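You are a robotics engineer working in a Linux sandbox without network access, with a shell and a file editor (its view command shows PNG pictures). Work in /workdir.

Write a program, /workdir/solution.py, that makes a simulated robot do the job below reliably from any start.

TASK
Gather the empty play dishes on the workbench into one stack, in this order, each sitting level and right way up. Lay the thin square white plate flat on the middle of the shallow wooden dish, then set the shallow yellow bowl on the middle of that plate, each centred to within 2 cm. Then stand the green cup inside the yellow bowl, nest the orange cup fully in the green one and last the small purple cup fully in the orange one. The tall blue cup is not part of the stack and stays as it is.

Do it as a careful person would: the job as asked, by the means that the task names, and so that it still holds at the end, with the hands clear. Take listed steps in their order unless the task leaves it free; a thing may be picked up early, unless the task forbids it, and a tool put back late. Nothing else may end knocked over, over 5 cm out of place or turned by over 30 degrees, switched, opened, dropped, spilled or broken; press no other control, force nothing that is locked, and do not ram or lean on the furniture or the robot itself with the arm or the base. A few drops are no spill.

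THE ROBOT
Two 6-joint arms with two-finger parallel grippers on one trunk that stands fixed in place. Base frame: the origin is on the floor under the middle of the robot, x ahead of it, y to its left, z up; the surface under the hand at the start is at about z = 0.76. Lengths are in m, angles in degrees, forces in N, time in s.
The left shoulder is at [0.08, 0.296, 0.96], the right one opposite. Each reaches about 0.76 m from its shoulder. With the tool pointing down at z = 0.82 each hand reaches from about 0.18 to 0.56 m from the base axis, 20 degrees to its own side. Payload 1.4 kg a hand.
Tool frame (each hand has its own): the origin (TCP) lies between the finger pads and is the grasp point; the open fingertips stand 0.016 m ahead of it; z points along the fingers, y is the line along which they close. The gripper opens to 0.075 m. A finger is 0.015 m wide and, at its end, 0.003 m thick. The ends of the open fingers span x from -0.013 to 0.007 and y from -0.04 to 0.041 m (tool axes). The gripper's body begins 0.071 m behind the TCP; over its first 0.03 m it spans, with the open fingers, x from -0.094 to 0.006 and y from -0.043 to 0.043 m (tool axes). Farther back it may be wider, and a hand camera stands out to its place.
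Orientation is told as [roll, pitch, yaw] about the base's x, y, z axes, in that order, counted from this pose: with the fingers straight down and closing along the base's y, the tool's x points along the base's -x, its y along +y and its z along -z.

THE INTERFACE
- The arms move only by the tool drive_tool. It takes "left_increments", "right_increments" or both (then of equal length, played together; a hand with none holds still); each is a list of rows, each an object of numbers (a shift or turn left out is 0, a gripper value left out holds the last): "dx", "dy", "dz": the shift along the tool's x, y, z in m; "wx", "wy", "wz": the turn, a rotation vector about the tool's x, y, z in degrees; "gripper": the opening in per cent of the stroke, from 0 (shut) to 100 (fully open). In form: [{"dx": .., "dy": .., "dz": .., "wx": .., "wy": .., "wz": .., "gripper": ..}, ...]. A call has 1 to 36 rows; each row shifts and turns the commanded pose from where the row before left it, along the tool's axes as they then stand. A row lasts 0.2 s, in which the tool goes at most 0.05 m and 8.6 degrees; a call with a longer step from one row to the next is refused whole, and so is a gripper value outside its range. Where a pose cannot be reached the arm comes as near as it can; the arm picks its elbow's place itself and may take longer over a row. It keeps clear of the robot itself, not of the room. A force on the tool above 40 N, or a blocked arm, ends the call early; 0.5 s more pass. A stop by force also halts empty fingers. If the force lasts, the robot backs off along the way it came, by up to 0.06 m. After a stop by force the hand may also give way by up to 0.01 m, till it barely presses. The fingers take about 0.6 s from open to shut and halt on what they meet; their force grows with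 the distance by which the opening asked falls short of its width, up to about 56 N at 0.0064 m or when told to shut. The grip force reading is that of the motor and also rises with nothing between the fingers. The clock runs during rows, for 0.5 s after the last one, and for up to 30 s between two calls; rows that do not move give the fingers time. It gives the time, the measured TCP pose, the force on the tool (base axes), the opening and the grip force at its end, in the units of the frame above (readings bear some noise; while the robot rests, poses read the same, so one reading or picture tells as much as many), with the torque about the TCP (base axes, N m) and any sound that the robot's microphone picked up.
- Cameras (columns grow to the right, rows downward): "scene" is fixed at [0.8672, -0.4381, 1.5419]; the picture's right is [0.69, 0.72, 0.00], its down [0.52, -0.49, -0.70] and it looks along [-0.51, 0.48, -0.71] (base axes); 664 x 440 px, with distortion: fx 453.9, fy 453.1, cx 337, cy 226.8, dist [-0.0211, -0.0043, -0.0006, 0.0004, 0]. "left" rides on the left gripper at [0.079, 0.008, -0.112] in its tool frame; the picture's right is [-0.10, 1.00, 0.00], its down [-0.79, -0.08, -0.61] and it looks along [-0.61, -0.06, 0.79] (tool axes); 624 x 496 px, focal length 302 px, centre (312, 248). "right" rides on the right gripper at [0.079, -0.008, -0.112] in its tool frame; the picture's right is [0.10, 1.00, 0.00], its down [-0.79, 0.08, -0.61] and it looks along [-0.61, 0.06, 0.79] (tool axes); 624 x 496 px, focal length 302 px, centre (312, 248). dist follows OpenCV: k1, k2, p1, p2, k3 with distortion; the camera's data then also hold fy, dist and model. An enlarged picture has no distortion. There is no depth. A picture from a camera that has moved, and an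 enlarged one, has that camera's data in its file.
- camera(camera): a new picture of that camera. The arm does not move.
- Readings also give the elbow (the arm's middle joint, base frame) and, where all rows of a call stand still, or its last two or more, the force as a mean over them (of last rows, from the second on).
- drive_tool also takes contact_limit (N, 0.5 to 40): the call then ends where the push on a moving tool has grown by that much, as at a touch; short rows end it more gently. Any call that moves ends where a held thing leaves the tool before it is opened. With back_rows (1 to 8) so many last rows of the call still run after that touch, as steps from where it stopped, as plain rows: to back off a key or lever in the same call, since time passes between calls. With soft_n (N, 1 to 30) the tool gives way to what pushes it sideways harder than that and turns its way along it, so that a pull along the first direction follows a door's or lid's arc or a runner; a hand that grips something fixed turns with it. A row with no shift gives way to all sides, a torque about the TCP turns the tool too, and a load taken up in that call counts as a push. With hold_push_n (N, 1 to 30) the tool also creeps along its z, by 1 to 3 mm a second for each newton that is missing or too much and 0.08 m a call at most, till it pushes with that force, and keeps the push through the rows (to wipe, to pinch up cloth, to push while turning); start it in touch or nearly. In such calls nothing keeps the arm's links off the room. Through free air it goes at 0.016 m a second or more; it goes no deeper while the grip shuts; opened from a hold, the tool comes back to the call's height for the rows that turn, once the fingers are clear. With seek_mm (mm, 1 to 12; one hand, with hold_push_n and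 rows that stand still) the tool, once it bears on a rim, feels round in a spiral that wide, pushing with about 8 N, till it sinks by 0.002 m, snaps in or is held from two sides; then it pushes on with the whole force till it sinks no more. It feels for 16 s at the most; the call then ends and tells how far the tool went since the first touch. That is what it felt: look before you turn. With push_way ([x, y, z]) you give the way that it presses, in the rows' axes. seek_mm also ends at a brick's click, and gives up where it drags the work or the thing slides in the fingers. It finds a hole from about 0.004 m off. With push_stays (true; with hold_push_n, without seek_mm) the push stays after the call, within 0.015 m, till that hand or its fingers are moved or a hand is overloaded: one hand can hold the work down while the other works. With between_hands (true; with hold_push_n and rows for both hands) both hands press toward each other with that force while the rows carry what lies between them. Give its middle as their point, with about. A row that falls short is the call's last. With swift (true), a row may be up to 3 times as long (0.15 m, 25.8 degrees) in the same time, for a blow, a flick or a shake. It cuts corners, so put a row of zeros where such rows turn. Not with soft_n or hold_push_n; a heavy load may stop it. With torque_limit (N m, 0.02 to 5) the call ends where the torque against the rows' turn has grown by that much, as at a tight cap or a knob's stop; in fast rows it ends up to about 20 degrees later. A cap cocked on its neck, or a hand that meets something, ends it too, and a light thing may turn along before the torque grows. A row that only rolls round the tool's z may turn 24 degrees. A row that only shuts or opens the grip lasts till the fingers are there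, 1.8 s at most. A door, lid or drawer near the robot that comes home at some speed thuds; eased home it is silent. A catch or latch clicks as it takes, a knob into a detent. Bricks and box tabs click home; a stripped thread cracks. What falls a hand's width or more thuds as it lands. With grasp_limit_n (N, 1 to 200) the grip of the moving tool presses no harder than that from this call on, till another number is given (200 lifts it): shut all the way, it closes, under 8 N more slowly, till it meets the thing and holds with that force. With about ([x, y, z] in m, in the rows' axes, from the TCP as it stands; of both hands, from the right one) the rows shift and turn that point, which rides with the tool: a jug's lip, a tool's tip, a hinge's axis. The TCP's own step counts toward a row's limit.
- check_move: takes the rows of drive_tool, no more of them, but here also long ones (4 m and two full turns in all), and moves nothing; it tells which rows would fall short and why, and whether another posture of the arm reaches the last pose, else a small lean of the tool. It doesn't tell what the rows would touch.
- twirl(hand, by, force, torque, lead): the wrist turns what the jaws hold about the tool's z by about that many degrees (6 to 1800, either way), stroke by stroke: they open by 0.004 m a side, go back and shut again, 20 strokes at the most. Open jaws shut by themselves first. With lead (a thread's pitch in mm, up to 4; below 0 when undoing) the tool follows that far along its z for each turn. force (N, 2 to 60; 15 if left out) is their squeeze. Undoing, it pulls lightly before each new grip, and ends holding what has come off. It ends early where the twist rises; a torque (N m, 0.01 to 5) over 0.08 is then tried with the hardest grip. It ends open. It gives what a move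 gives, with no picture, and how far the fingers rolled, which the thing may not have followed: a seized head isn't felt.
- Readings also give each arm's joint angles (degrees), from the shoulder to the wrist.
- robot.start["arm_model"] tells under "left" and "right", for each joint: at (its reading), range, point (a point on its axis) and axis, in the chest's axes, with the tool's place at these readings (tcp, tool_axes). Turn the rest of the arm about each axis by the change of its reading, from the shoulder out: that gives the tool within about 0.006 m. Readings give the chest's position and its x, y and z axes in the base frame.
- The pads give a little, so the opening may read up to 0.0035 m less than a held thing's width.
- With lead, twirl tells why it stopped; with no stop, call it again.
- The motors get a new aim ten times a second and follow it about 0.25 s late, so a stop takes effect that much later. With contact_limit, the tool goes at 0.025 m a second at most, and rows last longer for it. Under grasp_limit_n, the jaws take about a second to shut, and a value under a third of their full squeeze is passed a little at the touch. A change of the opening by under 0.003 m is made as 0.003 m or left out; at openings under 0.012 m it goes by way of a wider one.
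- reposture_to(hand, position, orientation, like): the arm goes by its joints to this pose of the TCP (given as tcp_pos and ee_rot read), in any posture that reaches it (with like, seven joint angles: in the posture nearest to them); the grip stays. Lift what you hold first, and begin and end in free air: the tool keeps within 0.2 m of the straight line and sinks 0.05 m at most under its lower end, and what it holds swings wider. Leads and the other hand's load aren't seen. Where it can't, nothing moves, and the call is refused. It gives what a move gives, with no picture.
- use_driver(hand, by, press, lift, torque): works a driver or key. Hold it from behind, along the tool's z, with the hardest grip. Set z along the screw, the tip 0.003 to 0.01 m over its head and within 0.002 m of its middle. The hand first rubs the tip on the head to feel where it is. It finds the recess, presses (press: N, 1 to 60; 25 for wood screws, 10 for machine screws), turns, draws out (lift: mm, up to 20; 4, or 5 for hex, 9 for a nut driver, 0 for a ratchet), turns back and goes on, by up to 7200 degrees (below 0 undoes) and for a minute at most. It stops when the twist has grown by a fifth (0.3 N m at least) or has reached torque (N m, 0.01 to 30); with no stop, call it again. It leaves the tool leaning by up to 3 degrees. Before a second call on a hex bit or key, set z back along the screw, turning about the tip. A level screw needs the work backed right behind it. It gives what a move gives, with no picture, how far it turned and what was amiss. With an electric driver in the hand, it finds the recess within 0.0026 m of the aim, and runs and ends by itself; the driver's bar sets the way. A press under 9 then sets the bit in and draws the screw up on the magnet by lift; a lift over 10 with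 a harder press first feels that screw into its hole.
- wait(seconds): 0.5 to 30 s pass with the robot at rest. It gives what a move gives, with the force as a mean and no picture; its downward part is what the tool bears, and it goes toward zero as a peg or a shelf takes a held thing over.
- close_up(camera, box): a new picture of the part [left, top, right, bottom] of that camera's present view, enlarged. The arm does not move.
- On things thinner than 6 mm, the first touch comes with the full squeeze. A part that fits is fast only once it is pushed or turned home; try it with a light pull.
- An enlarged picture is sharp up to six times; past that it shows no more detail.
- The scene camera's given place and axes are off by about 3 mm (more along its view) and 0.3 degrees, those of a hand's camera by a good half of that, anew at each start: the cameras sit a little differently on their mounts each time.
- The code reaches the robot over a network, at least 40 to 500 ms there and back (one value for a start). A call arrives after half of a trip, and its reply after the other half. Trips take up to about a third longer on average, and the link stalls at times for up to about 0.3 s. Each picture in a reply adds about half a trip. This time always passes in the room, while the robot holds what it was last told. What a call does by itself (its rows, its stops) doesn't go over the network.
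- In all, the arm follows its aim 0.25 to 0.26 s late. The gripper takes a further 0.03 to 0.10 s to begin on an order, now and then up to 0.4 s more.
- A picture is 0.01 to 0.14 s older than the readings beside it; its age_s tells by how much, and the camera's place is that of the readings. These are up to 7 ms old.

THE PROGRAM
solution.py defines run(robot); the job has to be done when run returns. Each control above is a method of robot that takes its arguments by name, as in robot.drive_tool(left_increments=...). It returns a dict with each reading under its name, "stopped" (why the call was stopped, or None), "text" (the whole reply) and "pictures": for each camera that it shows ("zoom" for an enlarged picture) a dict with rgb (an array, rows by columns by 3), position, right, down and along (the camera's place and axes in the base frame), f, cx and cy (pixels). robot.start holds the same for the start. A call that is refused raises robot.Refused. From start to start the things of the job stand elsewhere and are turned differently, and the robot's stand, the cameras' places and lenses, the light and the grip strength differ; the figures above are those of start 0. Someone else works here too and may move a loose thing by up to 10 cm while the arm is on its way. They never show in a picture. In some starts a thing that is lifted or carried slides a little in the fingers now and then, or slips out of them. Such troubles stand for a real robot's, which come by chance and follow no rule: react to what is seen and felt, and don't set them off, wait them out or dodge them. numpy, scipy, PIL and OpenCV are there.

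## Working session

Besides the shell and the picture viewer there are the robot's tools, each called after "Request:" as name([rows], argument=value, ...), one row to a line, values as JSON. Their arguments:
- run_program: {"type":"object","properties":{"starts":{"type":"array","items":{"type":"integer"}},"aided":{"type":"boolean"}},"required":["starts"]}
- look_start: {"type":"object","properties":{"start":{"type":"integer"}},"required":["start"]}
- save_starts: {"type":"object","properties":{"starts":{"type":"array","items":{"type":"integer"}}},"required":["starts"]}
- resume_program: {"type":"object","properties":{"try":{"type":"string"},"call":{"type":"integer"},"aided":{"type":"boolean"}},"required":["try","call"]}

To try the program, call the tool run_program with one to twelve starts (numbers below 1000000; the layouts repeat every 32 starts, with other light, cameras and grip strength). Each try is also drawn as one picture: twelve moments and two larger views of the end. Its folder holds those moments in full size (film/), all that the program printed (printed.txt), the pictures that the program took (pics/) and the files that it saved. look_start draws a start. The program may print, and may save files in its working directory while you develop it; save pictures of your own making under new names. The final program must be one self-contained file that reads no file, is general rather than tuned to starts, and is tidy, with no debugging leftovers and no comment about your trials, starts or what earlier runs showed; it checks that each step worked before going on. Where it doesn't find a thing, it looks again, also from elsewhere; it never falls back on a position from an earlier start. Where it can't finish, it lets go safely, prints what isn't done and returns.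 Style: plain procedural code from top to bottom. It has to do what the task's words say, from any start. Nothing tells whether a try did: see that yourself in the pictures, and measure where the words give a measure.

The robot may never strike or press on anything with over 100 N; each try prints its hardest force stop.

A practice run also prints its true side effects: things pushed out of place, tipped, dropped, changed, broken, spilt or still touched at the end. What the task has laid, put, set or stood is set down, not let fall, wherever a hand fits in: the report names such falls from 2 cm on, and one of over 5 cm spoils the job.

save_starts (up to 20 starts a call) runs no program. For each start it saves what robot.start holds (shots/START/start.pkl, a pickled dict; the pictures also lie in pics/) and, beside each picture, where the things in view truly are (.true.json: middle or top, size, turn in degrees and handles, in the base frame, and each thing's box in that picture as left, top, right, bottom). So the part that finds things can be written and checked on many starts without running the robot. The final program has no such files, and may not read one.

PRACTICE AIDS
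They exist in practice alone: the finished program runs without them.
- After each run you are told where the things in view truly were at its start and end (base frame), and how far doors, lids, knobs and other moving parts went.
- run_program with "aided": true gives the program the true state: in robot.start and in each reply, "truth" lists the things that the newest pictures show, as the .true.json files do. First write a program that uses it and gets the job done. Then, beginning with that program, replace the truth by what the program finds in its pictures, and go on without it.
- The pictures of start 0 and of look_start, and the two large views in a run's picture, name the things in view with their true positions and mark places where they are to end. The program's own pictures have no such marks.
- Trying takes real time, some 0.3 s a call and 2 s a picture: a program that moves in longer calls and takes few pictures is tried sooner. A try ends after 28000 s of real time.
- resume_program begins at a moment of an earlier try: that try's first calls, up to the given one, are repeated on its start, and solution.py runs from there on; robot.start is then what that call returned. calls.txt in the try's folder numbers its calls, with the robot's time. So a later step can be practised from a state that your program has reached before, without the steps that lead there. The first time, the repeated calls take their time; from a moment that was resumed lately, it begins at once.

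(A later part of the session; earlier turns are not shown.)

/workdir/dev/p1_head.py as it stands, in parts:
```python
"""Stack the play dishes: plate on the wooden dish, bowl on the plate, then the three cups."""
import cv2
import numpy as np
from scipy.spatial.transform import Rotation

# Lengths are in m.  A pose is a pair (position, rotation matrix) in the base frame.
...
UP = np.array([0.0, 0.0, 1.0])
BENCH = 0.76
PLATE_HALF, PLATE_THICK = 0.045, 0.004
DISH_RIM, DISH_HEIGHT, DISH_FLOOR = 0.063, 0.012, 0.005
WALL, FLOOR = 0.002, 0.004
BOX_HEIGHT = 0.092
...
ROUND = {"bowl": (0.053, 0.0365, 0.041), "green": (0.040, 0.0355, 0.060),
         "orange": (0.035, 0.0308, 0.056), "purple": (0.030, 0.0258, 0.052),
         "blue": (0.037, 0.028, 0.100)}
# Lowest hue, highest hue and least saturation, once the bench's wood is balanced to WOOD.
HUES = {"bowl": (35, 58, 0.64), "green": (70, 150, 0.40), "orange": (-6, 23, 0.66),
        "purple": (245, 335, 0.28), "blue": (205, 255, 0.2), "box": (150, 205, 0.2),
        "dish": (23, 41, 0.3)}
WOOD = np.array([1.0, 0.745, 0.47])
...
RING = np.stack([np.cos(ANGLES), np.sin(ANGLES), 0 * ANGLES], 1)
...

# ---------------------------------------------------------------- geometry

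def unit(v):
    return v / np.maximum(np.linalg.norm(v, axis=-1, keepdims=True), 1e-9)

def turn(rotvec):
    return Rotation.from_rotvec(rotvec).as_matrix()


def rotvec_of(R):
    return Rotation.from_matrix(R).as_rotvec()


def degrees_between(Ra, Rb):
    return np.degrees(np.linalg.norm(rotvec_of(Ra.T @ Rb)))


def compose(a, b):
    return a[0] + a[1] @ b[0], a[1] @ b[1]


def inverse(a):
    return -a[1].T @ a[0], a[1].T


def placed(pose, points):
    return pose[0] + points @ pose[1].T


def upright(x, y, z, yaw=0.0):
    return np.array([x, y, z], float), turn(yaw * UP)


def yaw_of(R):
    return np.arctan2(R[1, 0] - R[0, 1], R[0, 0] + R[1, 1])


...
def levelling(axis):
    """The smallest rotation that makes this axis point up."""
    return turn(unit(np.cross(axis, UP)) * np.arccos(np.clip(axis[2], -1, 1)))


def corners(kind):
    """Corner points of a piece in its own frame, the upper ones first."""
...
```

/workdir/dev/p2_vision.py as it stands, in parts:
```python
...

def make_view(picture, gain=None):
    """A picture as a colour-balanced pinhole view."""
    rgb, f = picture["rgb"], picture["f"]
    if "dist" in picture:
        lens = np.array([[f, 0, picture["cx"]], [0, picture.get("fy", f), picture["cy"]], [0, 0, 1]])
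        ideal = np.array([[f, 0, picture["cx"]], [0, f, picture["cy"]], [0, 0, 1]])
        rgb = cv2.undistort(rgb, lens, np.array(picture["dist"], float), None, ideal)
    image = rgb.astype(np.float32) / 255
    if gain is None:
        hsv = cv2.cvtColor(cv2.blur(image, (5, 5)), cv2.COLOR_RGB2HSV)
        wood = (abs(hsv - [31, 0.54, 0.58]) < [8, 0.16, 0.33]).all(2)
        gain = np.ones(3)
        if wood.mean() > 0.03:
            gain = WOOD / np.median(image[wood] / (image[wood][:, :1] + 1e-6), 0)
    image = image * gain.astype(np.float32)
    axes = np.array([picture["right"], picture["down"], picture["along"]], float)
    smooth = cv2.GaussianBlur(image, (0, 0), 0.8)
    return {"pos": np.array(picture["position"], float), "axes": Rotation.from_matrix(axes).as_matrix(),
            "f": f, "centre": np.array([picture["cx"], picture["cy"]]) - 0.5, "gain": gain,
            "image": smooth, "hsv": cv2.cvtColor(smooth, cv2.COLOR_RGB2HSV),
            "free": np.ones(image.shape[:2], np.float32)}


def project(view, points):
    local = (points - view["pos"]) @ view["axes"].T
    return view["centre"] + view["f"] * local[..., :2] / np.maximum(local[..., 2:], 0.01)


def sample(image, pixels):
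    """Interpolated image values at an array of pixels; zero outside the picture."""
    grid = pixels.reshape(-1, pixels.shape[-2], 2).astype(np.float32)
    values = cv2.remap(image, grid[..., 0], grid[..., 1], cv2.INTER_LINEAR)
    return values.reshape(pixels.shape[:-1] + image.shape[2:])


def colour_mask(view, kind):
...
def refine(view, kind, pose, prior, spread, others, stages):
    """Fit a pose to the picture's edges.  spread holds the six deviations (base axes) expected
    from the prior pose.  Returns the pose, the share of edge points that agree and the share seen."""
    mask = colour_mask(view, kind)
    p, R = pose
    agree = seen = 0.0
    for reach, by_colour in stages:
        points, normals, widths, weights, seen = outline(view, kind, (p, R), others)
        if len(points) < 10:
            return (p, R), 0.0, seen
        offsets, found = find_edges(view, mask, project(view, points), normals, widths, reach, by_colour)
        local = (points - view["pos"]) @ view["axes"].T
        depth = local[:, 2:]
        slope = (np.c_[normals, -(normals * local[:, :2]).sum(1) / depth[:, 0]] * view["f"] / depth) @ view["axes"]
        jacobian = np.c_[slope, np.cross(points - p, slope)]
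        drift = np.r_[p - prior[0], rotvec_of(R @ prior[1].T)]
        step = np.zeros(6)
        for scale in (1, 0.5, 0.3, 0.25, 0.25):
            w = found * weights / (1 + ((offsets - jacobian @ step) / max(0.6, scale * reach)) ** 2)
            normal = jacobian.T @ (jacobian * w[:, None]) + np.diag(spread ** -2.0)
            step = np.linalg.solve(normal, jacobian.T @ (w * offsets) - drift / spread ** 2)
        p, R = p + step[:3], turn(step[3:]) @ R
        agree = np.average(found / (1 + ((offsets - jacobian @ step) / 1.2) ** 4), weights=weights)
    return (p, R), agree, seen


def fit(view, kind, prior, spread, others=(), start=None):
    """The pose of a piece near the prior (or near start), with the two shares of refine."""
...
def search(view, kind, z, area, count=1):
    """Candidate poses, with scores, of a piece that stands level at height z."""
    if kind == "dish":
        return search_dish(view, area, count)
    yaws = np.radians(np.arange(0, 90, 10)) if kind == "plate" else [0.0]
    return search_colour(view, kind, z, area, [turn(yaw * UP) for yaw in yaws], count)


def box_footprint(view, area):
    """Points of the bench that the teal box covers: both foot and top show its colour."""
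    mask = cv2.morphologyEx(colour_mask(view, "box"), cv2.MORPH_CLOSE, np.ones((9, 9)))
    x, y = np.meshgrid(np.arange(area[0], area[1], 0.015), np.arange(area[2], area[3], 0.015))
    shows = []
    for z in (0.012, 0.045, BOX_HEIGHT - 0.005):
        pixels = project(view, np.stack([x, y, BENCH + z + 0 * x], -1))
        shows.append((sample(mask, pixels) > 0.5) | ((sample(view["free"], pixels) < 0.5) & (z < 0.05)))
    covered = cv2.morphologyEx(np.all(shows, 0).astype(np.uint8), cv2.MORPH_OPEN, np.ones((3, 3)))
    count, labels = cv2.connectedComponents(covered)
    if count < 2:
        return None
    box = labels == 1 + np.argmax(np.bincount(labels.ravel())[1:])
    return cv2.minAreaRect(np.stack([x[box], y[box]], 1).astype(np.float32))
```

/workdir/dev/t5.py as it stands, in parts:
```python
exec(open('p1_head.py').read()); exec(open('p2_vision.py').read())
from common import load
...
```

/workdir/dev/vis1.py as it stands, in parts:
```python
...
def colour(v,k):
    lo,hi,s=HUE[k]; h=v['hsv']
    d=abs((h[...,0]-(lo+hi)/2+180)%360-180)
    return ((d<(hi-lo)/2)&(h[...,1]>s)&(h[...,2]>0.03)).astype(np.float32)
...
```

View /tmp/box.png

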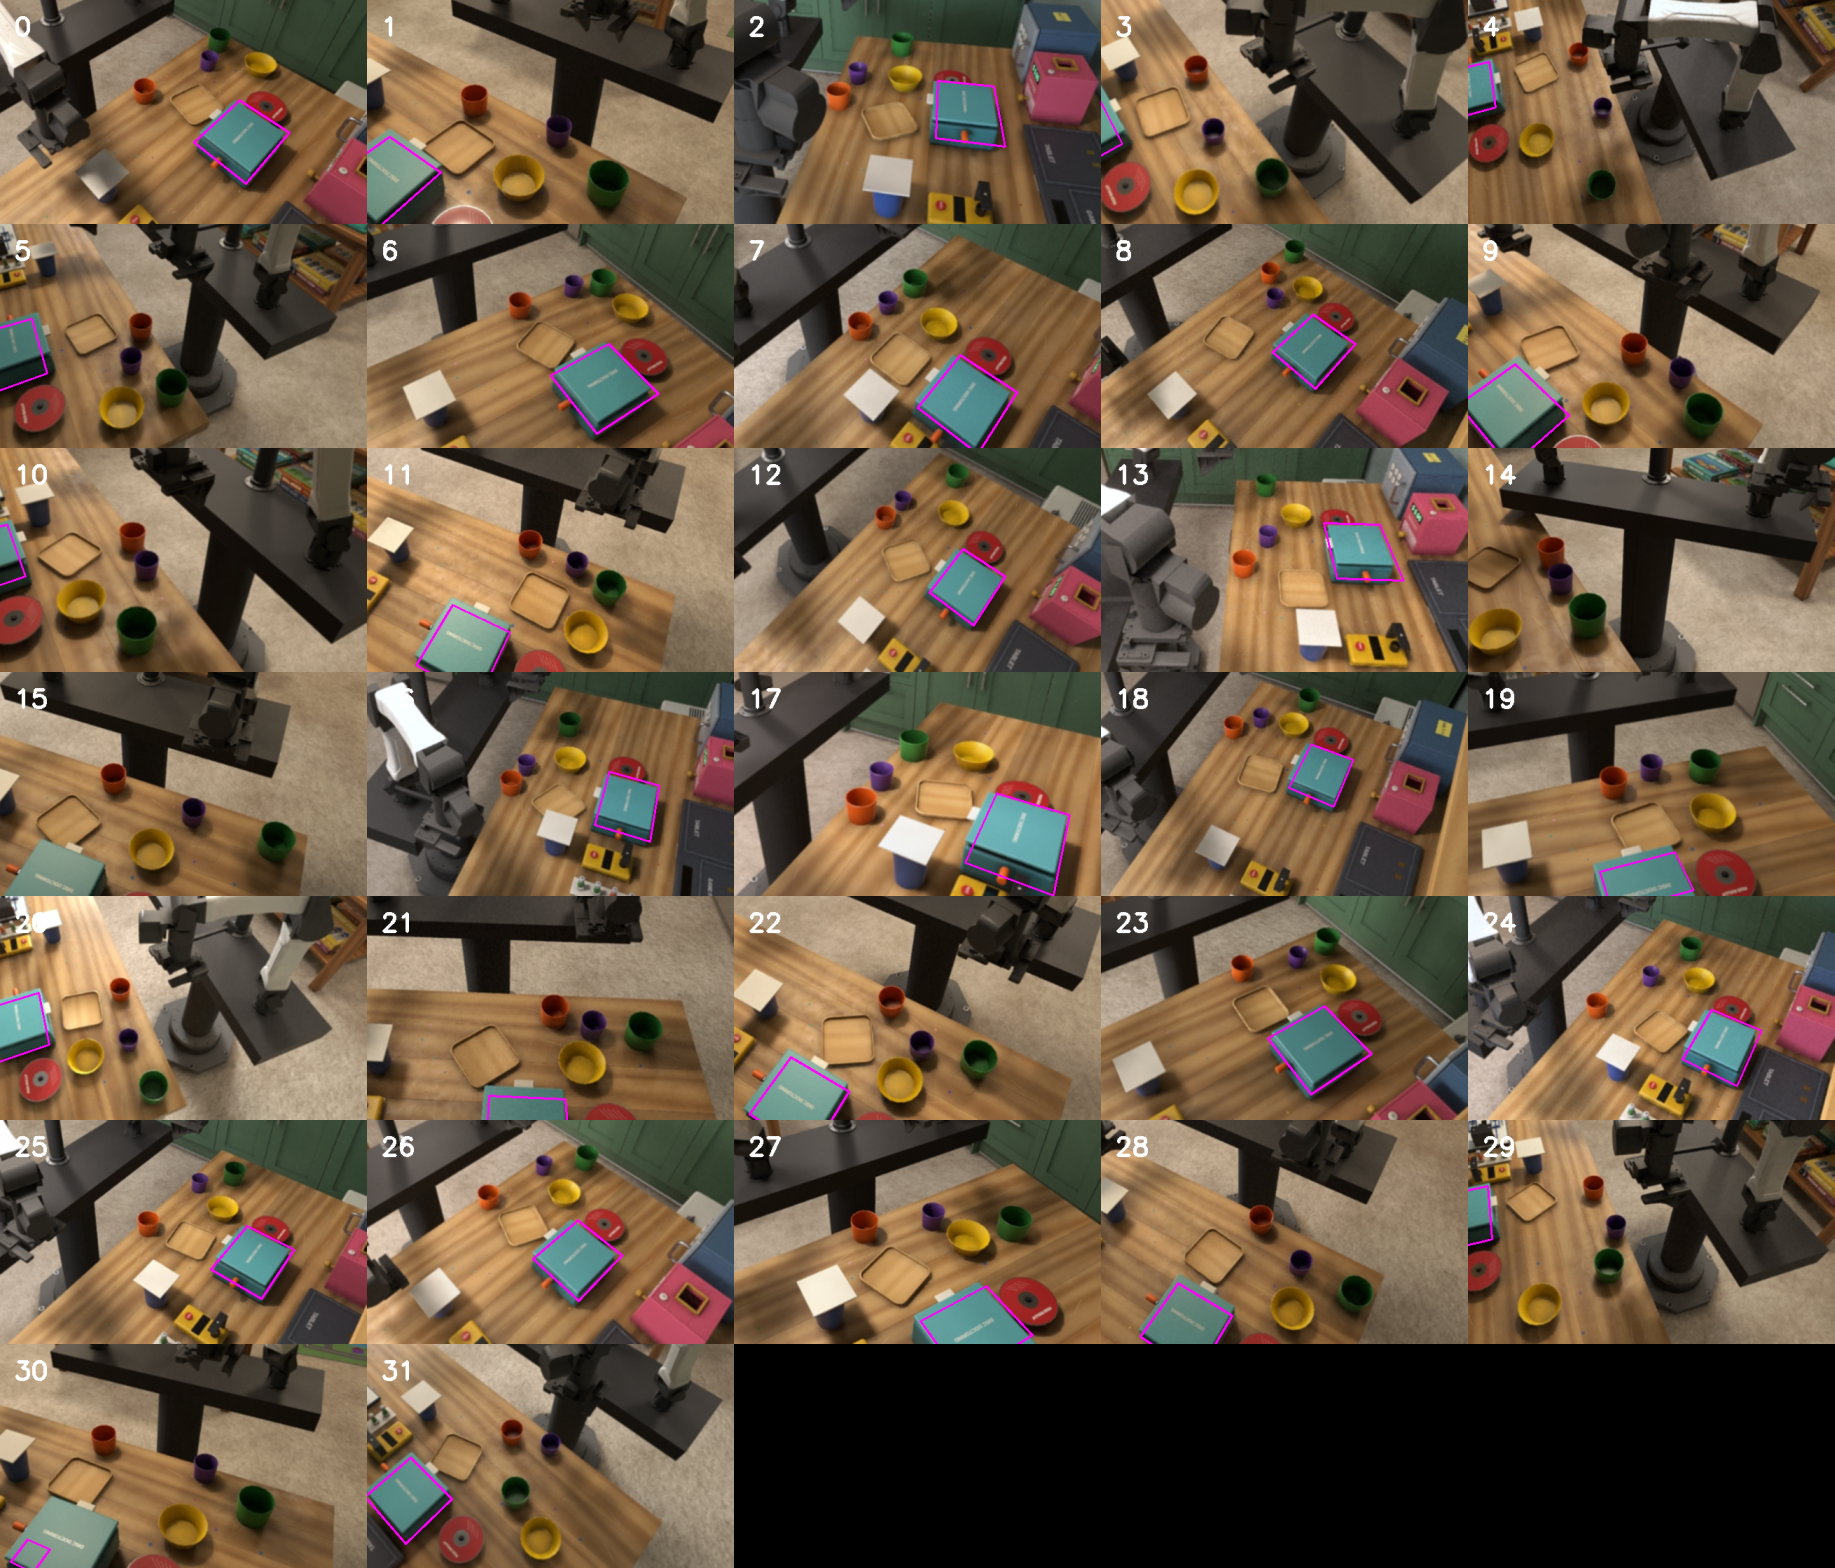

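```bash
cd /workdir/dev; python3 - <<'EOF'
import re
s=open('p1_head.py').read()
s=s.replace('''import cv2
import numpy as np
from scipy.spatial.transform import Rotation
''','''from types import SimpleNamespace

import cv2
import numpy as np
from scipy.spatial.transform import Rotation
''')
s=s.replace('''HUES = {"bowl": (35, 58, 0.64), "green": (70, 150, 0.40), "orange": (-6, 23, 0.66),
        "purple": (245, 335, 0.28), "blue": (205, 255, 0.2), "box": (150, 205, 0.2),
        "dish": (23, 41, 0.3)}''','''HUES = {"bowl": (35, 58, 0.64), "green": (70, 150, 0.40), "orange": (-6, 23, 0.66),
        "purple": (245, 335, 0.28), "blue": (205, 255, 0.2), "box": (100, 205, 0.07),
        "dish": (23, 41, 0.3)}''')
s=s.replace('''

# ---------------------------------------------------------------- geometry
''','''ORDER = ["dish", "plate", "bowl", "green", "orange", "purple"]
# Height of each piece's underside in the finished stack.
SEATS = dict(zip(ORDER, BENCH + np.cumsum([0, DISH_FLOOR, PLATE_THICK, FLOOR, FLOOR, FLOOR])))
AREA = (0.1, 0.8, -0.75, 0.75)

# The arms: shoulder places, link lengths and joint ranges (degrees).
SHOULDERS = {"left": np.array([0.06, 0.3, 0.96]), "right": np.array([0.06, -0.3, 0.96])}
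SHOULDER, UPPER_ARM, FOREARM, WRIST, HAND, HAND_OFFSET = 0.02, 0.264, 0.2522, 0.0741, 0.166, 0.0443
ELBOW_OFFSET = 13.76
LOWEST = np.array([-120.0, -85, 28, -87, -87, -116])
HIGHEST = np.array([120.0, 116, 172, 87, 87, 116])
DOWN = np.diag([-1.0, 1.0, -1.0])
STROKE, TIP = 0.075, 0.016
# Cuts through a finger, from its tip back: z, least x, greatest x and thickness (tool axes).
FINGER = [(0.016, -0.005, 0.007, 0.003), (-0.008, -0.019, 0.007, 0.007), (-0.035, -0.04, 0.007, 0.016),
          (-0.05, -0.065, 0.007, 0.022), (-0.075, -0.094, 0.007, 0.022)]


class Trouble(Exception):
    """A step did not go as it should."""


# ---------------------------------------------------------------- geometry
''')
s=s.replace('''def compose(a, b):
    return a[0] + a[1] @ b[0], a[1] @ b[1]
''','''def compose(a, b):
    return a[0] + a[1] @ b[0], a[1] @ b[1]


def shifted(pose, shift):
    return pose[0] + shift, pose[1]
''')
open('p1_head.py','w').write(s)

s=open('p2_vision.py').read()
s=s.replace('''def make_view(picture, gain=None):
    """A picture as a colour-balanced pinhole view."""
''','''def colour_gain(picture, otherwise):
    """Gains of the colour channels that give the bench's wood its usual colour."""
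    image = cv2.blur(picture["rgb"].astype(np.float32) / 255, (5, 5))
    wood = (abs(cv2.cvtColor(image, cv2.COLOR_RGB2HSV) - [31, 0.54, 0.58]) < [8, 0.16, 0.33]).all(2)
    if wood.mean() < 0.08:
        return otherwise
    return WOOD / np.median(image[wood] / image[wood][:, :1], 0)


def make_view(picture, gain):
    """A picture as a colour-balanced pinhole view."""
''')
a=s.index('    image = rgb.astype(np.float32) / 255\n    if gain is None'); b=s.index('def project')
s=s[:a]+'''    image = cv2.GaussianBlur((rgb * gain / 255).astype(np.float32), (0, 0), 0.8)
    axes = np.array([picture["right"], picture["down"], picture["along"]], float)
    return {"pos": np.array(picture["position"], float), "axes": Rotation.from_matrix(axes).as_matrix(),
            "f": f, "centre": np.array([picture["cx"], picture["cy"]]) - 0.5, "image": image,
            "hsv": cv2.cvtColor(image, cv2.COLOR_RGB2HSV), "free": np.ones(image.shape[:2], np.float32)}


'''+s[b:]
s=s.replace('''        agree = np.average(found / (1 + ((offsets - jacobian @ step) / 1.2) ** 4), weights=weights)''',
'''        misfit = (offsets - jacobian @ step) / max(1.2, 0.0007 * view["f"] / depth.mean())
        agree = np.average(found / (1 + misfit ** 4), weights=weights)''')
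a=s.index('def box_footprint')
s=s[:a]+'''def find_box(view, near):
    """The teal box next to a place, as a block (pose, half sizes), or None."""
    mask = cv2.morphologyEx(colour_mask(view, "box") * (1 - colour_mask(view, "green")),
                            cv2.MORPH_CLOSE, np.ones((7, 7)))
    x, y = np.meshgrid(near[0] + np.arange(-0.32, 0.32, 0.01), near[1] + np.arange(-0.32, 0.32, 0.01))
    top = sample(mask, project(view, np.stack([x, y, BENCH + BOX_HEIGHT + 0 * x], -1))) > 0.5
    count, labels = cv2.connectedComponents(cv2.morphologyEx(top.astype(np.uint8), cv2.MORPH_OPEN, np.ones((5, 5))))
    parts = [np.stack([x[labels == i], y[labels == i]], 1) for i in range(1, count)]
    if not parts:
        return None
    part = max(parts, key=lambda part: len(part) / np.linalg.norm(part.mean(0) - near[:2]) ** 2)
    middle, size, angle = cv2.minAreaRect(part.astype(np.float32))
    return upright(*middle, BENCH, np.radians(angle)), np.r_[np.array(size) / 2 + 0.015, BOX_HEIGHT]
'''
open('p2_vision.py','w').write(s)
EOF
cat > p3_arm.py <<'EOF'


# ---------------------------------------------------------------- the arms

def joints_for(hand, p, R):
    """Joint angles for one or many tool poses; the arm comes out straight where it is too short."""
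    x, z = R[..., 0], R[..., 2]
    wrist = p - HAND_OFFSET * x - HAND * z - SHOULDERS[hand]
    swing = np.arctan2(wrist[..., 1], wrist[..., 0])
    out = np.stack([np.cos(swing), np.sin(swing), 0 * swing], -1)
    pitch = np.arctan2(-(z * out).sum(-1), -z[..., 2]) + np.pi
    far = (wrist * out).sum(-1) - SHOULDER - WRIST * np.sin(pitch)
    high = wrist[..., 2] - WRIST * np.cos(pitch)
    cosine = (far ** 2 + high ** 2 - UPPER_ARM ** 2 - FOREARM ** 2) / (2 * UPPER_ARM * FOREARM)
    bend = np.arccos(np.clip(cosine, -1, np.cos(np.radians(LOWEST[2] - ELBOW_OFFSET))))
    lift = np.arctan2(far, high) - np.arctan2(FOREARM * np.sin(bend), UPPER_ARM + FOREARM * np.cos(bend))
    elbow = bend + np.radians(ELBOW_OFFSET)
    sway = np.arcsin(np.clip((z * np.cross(UP, out)).sum(-1), -1, 1))
    unrolled = np.cos(pitch)[..., None] * out - np.sin(pitch)[..., None] * UP
    roll = np.arctan2((np.cross(unrolled, x) * z).sum(-1), (unrolled * x).sum(-1))
    return np.degrees(np.stack([swing, lift, elbow, pitch - lift - elbow, sway, roll], -1))


def arm_at(hand, joints):
    """The tool's pose at these joint angles, and the places of shoulder, elbow and the two wrist joints."""
    swing, lift, elbow, flex, sway, roll = np.moveaxis(np.radians(joints)[..., None], -2, 0)
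    out = np.concatenate([np.cos(swing), np.sin(swing), 0 * swing], -1)

    def way(angle):
        return np.sin(angle) * out + np.cos(angle) * UP

    pitch = lift + elbow + flex
    links = np.cumsum([SHOULDERS[hand] + SHOULDER * out, UPPER_ARM * way(lift),
                       FOREARM * way(lift + elbow - np.radians(ELBOW_OFFSET)), WRIST * way(pitch)], 0)
    z = np.cos(sway) * way(pitch) + np.sin(sway) * np.cross(UP, out)
    x = np.cos(roll) * way(pitch + np.pi / 2) + np.sin(roll) * np.cross(z, way(pitch + np.pi / 2))
    return (links[3] + HAND_OFFSET * x + HAND * z, np.stack([x, np.cross(z, x), z], -1)), links


def arm_balls(hand, p, R, opening):
    """Centres and radii of balls that fill the fingers, the hand with its camera and the forearm."""
    finger = [(0.001, 0.0015, 0.011, 0.006), (-0.002, 0.0025, 0.0, 0.009), (-0.008, 0.004, -0.015, 0.014),
              (-0.004, 0.008, -0.035, 0.012), (-0.028, 0.008, -0.035, 0.012), (-0.005, 0.011, -0.058, 0.014),
              (-0.035, 0.011, -0.058, 0.014), (-0.06, 0.011, -0.06, 0.014), (-0.082, 0.011, -0.068, 0.014)]
    balls = [(x, side * (opening / 2 + y), z, r) for side in (1, -1) for x, y, z, r in finger]
    balls += [(x, y, -0.09, 0.021) for x in (-0.075, -0.044, -0.013) for y in (-0.027, 0.027)]
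    balls += [(-0.044, 0, -0.125, 0.036), (-0.044, 0, -0.166, 0.045),
              (0.01, 0, -0.125, 0.015), (0.045, 0, -0.125, 0.015), (0.085, 0, -0.12, 0.025)]
    balls = np.array(balls)
    _, elbow, wrist, _ = arm_at(hand, joints_for(hand, p, R))[1]
    forearm = [wrist + t * (elbow - wrist) for t in (0, 0.2, 0.4, 0.6, 0.8, 1)]
    centres = [p[..., None, :] + np.einsum("...ij,nj->...ni", R, balls[:, :3]), np.stack(forearm, -2)]
    return np.concatenate(centres, -2), np.r_[balls[:, 3], [0.045] * len(forearm)]


def gaps(job, centres, radii, ignore=()):
    """The least distance of these balls from the bench, the robot's platform, the box and the pieces."""
    nearest = np.hypot(np.maximum(centres[..., 0] - 0.145, 0), np.maximum(centres[..., 2] - 0.925, 0))
    nearest = np.minimum(nearest, centres[..., 2] - BENCH + 0.005)
    blocks = [(kind, pose, corners(kind).max(0)) for kind, pose in job.things.items() if kind not in ignore]
    for kind, (p, R), size in blocks + ([("box", *job.box)] if job.box else []):
        local = (centres - p) @ R
        if kind in ROUND:
            aside = np.maximum(np.linalg.norm(local[..., :2], axis=-1) - size[0], 0)
        else:
            aside = np.linalg.norm(np.maximum(abs(local[..., :2]) - size[:2], 0), axis=-1)
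        nearest = np.minimum(nearest, np.hypot(aside, np.maximum(abs(local[..., 2] - size[2] / 2) - size[2] / 2, 0)))
    return (nearest - radii).min(-1)


def effort(job, hand, pose, opening, ignore=()):
    """How awkward tool poses are: 0 for easy ones, 1000 or more for those that won't do."""
    joints = joints_for(hand, *pose)
    room = np.minimum(joints - LOWEST, HIGHEST - joints) / [20, 20, 45, 15, 15, 25]
    gap = gaps(job, *arm_balls(hand, *pose, opening), ignore)
    strain = (np.clip(1 - room, 0, 1) ** 2 * [2, 2, 4, 2, 2, 2]).sum(-1) + 4 * np.clip(1 - gap / 0.035, 0, 1) ** 2
    return strain + 1000 * ((room < [0.2, 0.2, 0.3, 0.2, 0.2, 0.2]).any(-1) | (gap < 0.006))


def read_pose(job, hand):
    turned = Rotation.from_euler("xyz", job.now[hand + "_ee_rot"], degrees=True)
    return np.array(job.now[hand + "_tcp_pos"], float), turned.as_matrix() @ DOWN


def tool(job, hand):
    """The tool's pose: its reading, corrected by the error that the cameras last showed."""
    (p, R), (shift, lean) = read_pose(job, hand), job.error[hand]
    return p + shift, lean @ R


def correct(job, hand, true_pose):
    p, R = read_pose(job, hand)
    job.error[hand] = true_pose[0] - p, true_pose[1] @ R.T


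def send(job, hand, rows, **options):
    for first in range(0, len(rows), 36):
        reply = job.robot.drive_tool(**{hand + "_increments": rows[first:first + 36]}, **options)
        job.now.update(reply)
        if reply["stopped"]:
            raise Trouble(f"the {hand} arm was stopped: {reply['stopped']}")


def drive(job, hand, poses, step, opening=None):
    """Move the tool through the poses in straight lines, at most step in a row."""
    rows = []
    p, R = tool(job, hand)
    for goal, facing in poses:
        twist = rotvec_of(R.T @ facing)
        count = int(max(np.linalg.norm(goal - p) / step, np.linalg.norm(twist) / min(5 * step, 0.13))) + 1
        for _ in range(count):
            shift = R.T @ job.error[hand][1] @ (goal - p) / count
            rows.append(dict(zip(("dx", "dy", "dz", "wx", "wy", "wz"),
                                 np.r_[shift, np.degrees(twist) / count].tolist())))
            R = R @ turn(twist / count)
        p = goal
    if opening is not None:
        rows[0]["gripper"] = 100 * opening / STROKE
    send(job, hand, rows + [{"dx": 0.0}])


def reach(job, hand, pose, step=0.008, within=0.0012):
    """Go straight to a pose and make up for what the soft joints leave short."""
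    for _ in range(4):
        p, R = tool(job, hand)
        if np.linalg.norm(p - pose[0]) < within and degrees_between(R, pose[1]) < 1:
            return
        drive(job, hand, [pose], step)
    if np.linalg.norm(tool(job, hand)[0] - pose[0]) > max(0.006, within):
        raise Trouble(f"the {hand} arm falls short of its aim")


def grip(job, hand, *openings):
    send(job, hand, [{"gripper": 100 * opening / STROKE} for opening in openings] + [{"dx": 0.0}])


def travel(job, hand, goal, opening=None):
    """Go to a pose along an even change of the joints, high enough to clear everything.
    What the hand holds stays level on the way."""
    start = tool(job, hand)
    first, last = (np.clip(joints_for(hand, *pose), LOWEST + 2, HIGHEST - 2) for pose in (start, goal))
    count = int(max(abs(last - first).max() / 4, np.linalg.norm(goal[0] - start[0]) / 0.015)) + 2
    p, R = arm_at(hand, np.linspace(first, last, count))[0]
    holding = job.held is not None and job.held.hand == hand
    if holding and job.held.kind != "plate":
        R = np.array([levelling(S @ job.held.pose[1][:, 2]) @ S for S in R])
    width = max(job.now[hand + "_opening"], opening or 0)
    ways = []
    for height in np.arange(p[:, 2].min(), 1.05, 0.01).tolist() or [0]:
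        joints = joints_for(hand, np.c_[p[:, :2], np.maximum(p[:, 2], height)], R)
        way = arm_at(hand, np.clip(joints, LOWEST + 2, HIGHEST - 2))[0]
        gap = gaps(job, *arm_balls(hand, *way, width), [job.held.kind] if holding else ())
        if holding:
            load = placed(job.held.pose, corners(job.held.kind))
            load = way[0][:, None] + np.einsum("kij,nj->kni", way[1], load)
            gap = np.minimum(gap, gaps(job, load, 0.0, [job.held.kind]))
        ways.append((min(gap.min(), 0.025), -height, way))
        if gap.min() >= 0.025:
            break
    way = max(ways, key=lambda way: way[:2])[2]
    drive(job, hand, list(zip(*way)) + [goal], 0.018 if holding else 0.03, opening)


def park(job, hand):
    """Take a hand up and to its own side, out of the way."""
    side = np.sign(SHOULDERS[hand][1])
    pose = arm_at(hand, np.array([side * 45.0, 0, 85, 70, 0, 0]))[0]
    if np.linalg.norm(tool(job, hand)[0] - pose[0]) > 0.04:
        travel(job, hand, pose)
EOF
cat > p4_look.py <<'EOF'


# ---------------------------------------------------------------- looking

def cover(view, points, margin):
    """Mark what lies behind the hull of these points as not to be trusted."""
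    if ((points - view["pos"]) @ view["axes"][2]).min() > 0.01:
        hull = cv2.convexHull(np.clip(project(view, points), -5000, 5000).astype(np.int32))
        cv2.fillConvexPoly(view["free"], hull, 0)
        cv2.polylines(view["free"], [hull], True, 0, 2 * margin)


def cover_hand(job, view, hand, margin):
    pose = tool(job, hand)
    half = job.now[hand + "_opening"] / 2
    for side in (1, -1):
        cuts = [[(x, side * (half + y), z) for x in (low, high) for y in (0, thick)] for z, low, high, thick in FINGER]
        for near, far in zip(cuts, cuts[1:]):
            cover(view, placed(pose, np.array(near + far)), margin)
    body = [(x, y, z) for x in (-0.094, 0.007) for y in (-0.05, 0.05) for z in (-0.071, -0.1)]
    cover(view, placed(pose, np.array(body)), margin)


def hand_view(job, hand):
    """A new picture of a hand's camera."""
    job.now.update(job.robot.camera(camera=hand))
    picture = job.now["pictures"][hand]
    job.gain[hand] = colour_gain(picture, job.gain[hand])
    view = make_view(picture, job.gain[hand])
    shift, lean = job.error[hand]
    p = read_pose(job, hand)[0]
    view["pos"] = p + shift + lean @ (view["pos"] - p)
    view["axes"] = view["axes"] @ lean.T
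    cover_hand(job, view, hand, 6)
    return view


def scene_view(job, around=None):
    """A new picture of the scene camera, enlarged around a place if one is given."""
    if around is None:
        job.now.update(job.robot.camera(camera="scene"))
        job.scene = view = make_view(job.now["pictures"]["scene"], job.gain["scene"])
    else:
        size = np.array(job.scene["free"].shape[::-1])
        half = size / size[1] * 0.11 * job.scene["f"] / np.linalg.norm(around - job.scene["pos"])
        middle = np.clip(project(job.scene, around), half, size - half)
        job.now.update(job.robot.close_up(camera="scene", box=np.r_[middle - half, middle + half].astype(int).tolist()))
        view = make_view(job.now["pictures"]["zoom"], job.gain["scene"])
    view["pos"] = view["pos"] + job.scene_shift
    for hand in SHOULDERS:
        cover_hand(job, view, hand, int(0.004 * view["f"]))
        centres, radii = arm_balls(hand, *tool(job, hand), 0.0)
        for centre, radius in zip(centres[18:], radii[18:]):
            cover(view, centre + radius * RING @ view["axes"], int(0.004 * view["f"]))
    return view


def occluders(job, kind):
    others = {other: pose for other, pose in job.things.items() if other != kind}
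    if job.held is not None and job.held.kind != kind:
        others[job.held.kind] = compose(tool(job, job.held.hand), job.held.pose)
    return list(others.items())


def near(p, distance):
    return p[0] - distance, p[0] + distance, p[1] - distance, p[1] + distance


def convincing(kind, agree, seen, least_seen=0.3):
    return seen > least_seen and agree > (0.45 if kind == "dish" else 0.55)


def check_hold(job, view):
    """Measure where the held vessel sits in the fingers."""
    held = job.held
    hand_pose = tool(job, held.hand)
    pose, agree, seen = fit(view, held.kind, compose(hand_pose, held.pose), (0.004, 0.004, 5, 10),
                            occluders(job, held.kind))
    if not convincing(held.kind, agree, seen, 0.2):
        raise Trouble(f"the {held.kind} is not in the fingers")
    held.pose = compose(inverse(hand_pose), pose)


def sight(job, hand, kind, wide):
    """Look at a standing piece with the hand's camera.  How it seems shifted and tilted tells
    how far the hand is from its reading."""
    view = hand_view(job, hand)
    if job.held is not None:
        check_hold(job, view)
    known, others = job.things[kind], occluders(job, kind)
    spread = (0.012, 0.008, 3, 10) if wide else (0.004, 0.003, 1.5, 5)
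    pose, agree, seen = fit(view, kind, known, spread, others)
    if wide:
        for start, _ in search(view, kind, known[0][2], near(known[0], 0.04), 1):
            pose, agree, seen = max((pose, agree, seen), fit(view, kind, start, spread, others), key=lambda r: r[1])
    if not convincing(kind, agree, seen, 0.5 if wide else 0.15) or np.linalg.norm(pose[0] - known[0]) > 0.035:
        raise Trouble(f"the {kind} is not where it was")
    level = known[0], levelling(pose[1][:, 2]) @ pose[1]
    correct(job, hand, compose(level, compose(inverse(pose), tool(job, hand))))
    job.things[kind] = level


def locate(job, kind, heights, area):
    """Search the last scene picture for a piece that stands level at one of the heights."""
    found = [candidate for z in heights for candidate in search(job.scene, kind, z, area, 3)]
    for start, score in sorted(found, key=lambda candidate: -candidate[1])[:4]:
        if score > 0.2:
            view = scene_view(job, start[0] + 0.02 * UP)
            pose, agree, seen = fit(view, kind, start, (0.01, 0.002, 0.3, 15), occluders(job, kind))
            if convincing(kind, agree, seen, 0.4):
                return upright(*pose[0][:2], start[0][2], yaw_of(pose[1])), view
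    return None, None
EOF
python3 - <<'EOF'
for f in ('p1_head','p2_vision','p3_arm'): exec(open(f'/workdir/dev/{f}.py').read())
rng=np.random.default_rng(0)
q=rng.uniform([-60,-30,40,-80,-80,-110],[60,60,120,80,80,110],(5,6))
(p,R),l=arm_at('left',q); print(abs(joints_for('left',p,R)-q).max())
print(arm_at('left',np.array([10.2,5.5,91.8,82.8,0,10.2])))
print(arm_at('left',np.array([45.0,0,85,70,0,0]))[0], arm_balls('left',p,R,0.03)[0].shape)
EOF
```

```text
360.0000000000001
((array([0.30651306, 0.35232553, 1.01113596]), array([[-9.99998525e-01, -2.65452727e-07, -1.71774451e-03],
       [ 2.65452727e-07,  9.99999952e-01, -3.09071020e-04],
       [ 1.71774451e-03, -3.09071020e-04, -9.99998477e-01]])), array([[0.07968391, 0.30354169, 0.96      ],
       [0.10458729, 0.30802252, 1.2227846 ],
       [0.35122542, 0.35239972, 1.2511595 ],
       [0.35109814, 0.35237682, 1.17705962]]))
(array([0.28636103, 0.52636103, 1.06878222]), array([[-0.64085638, -0.70710678,  0.29883624],
       [-0.64085638,  0.70710678,  0.29883624],
       [-0.42261826,  0.        , -0.90630779]])) (5, 35, 3)
```

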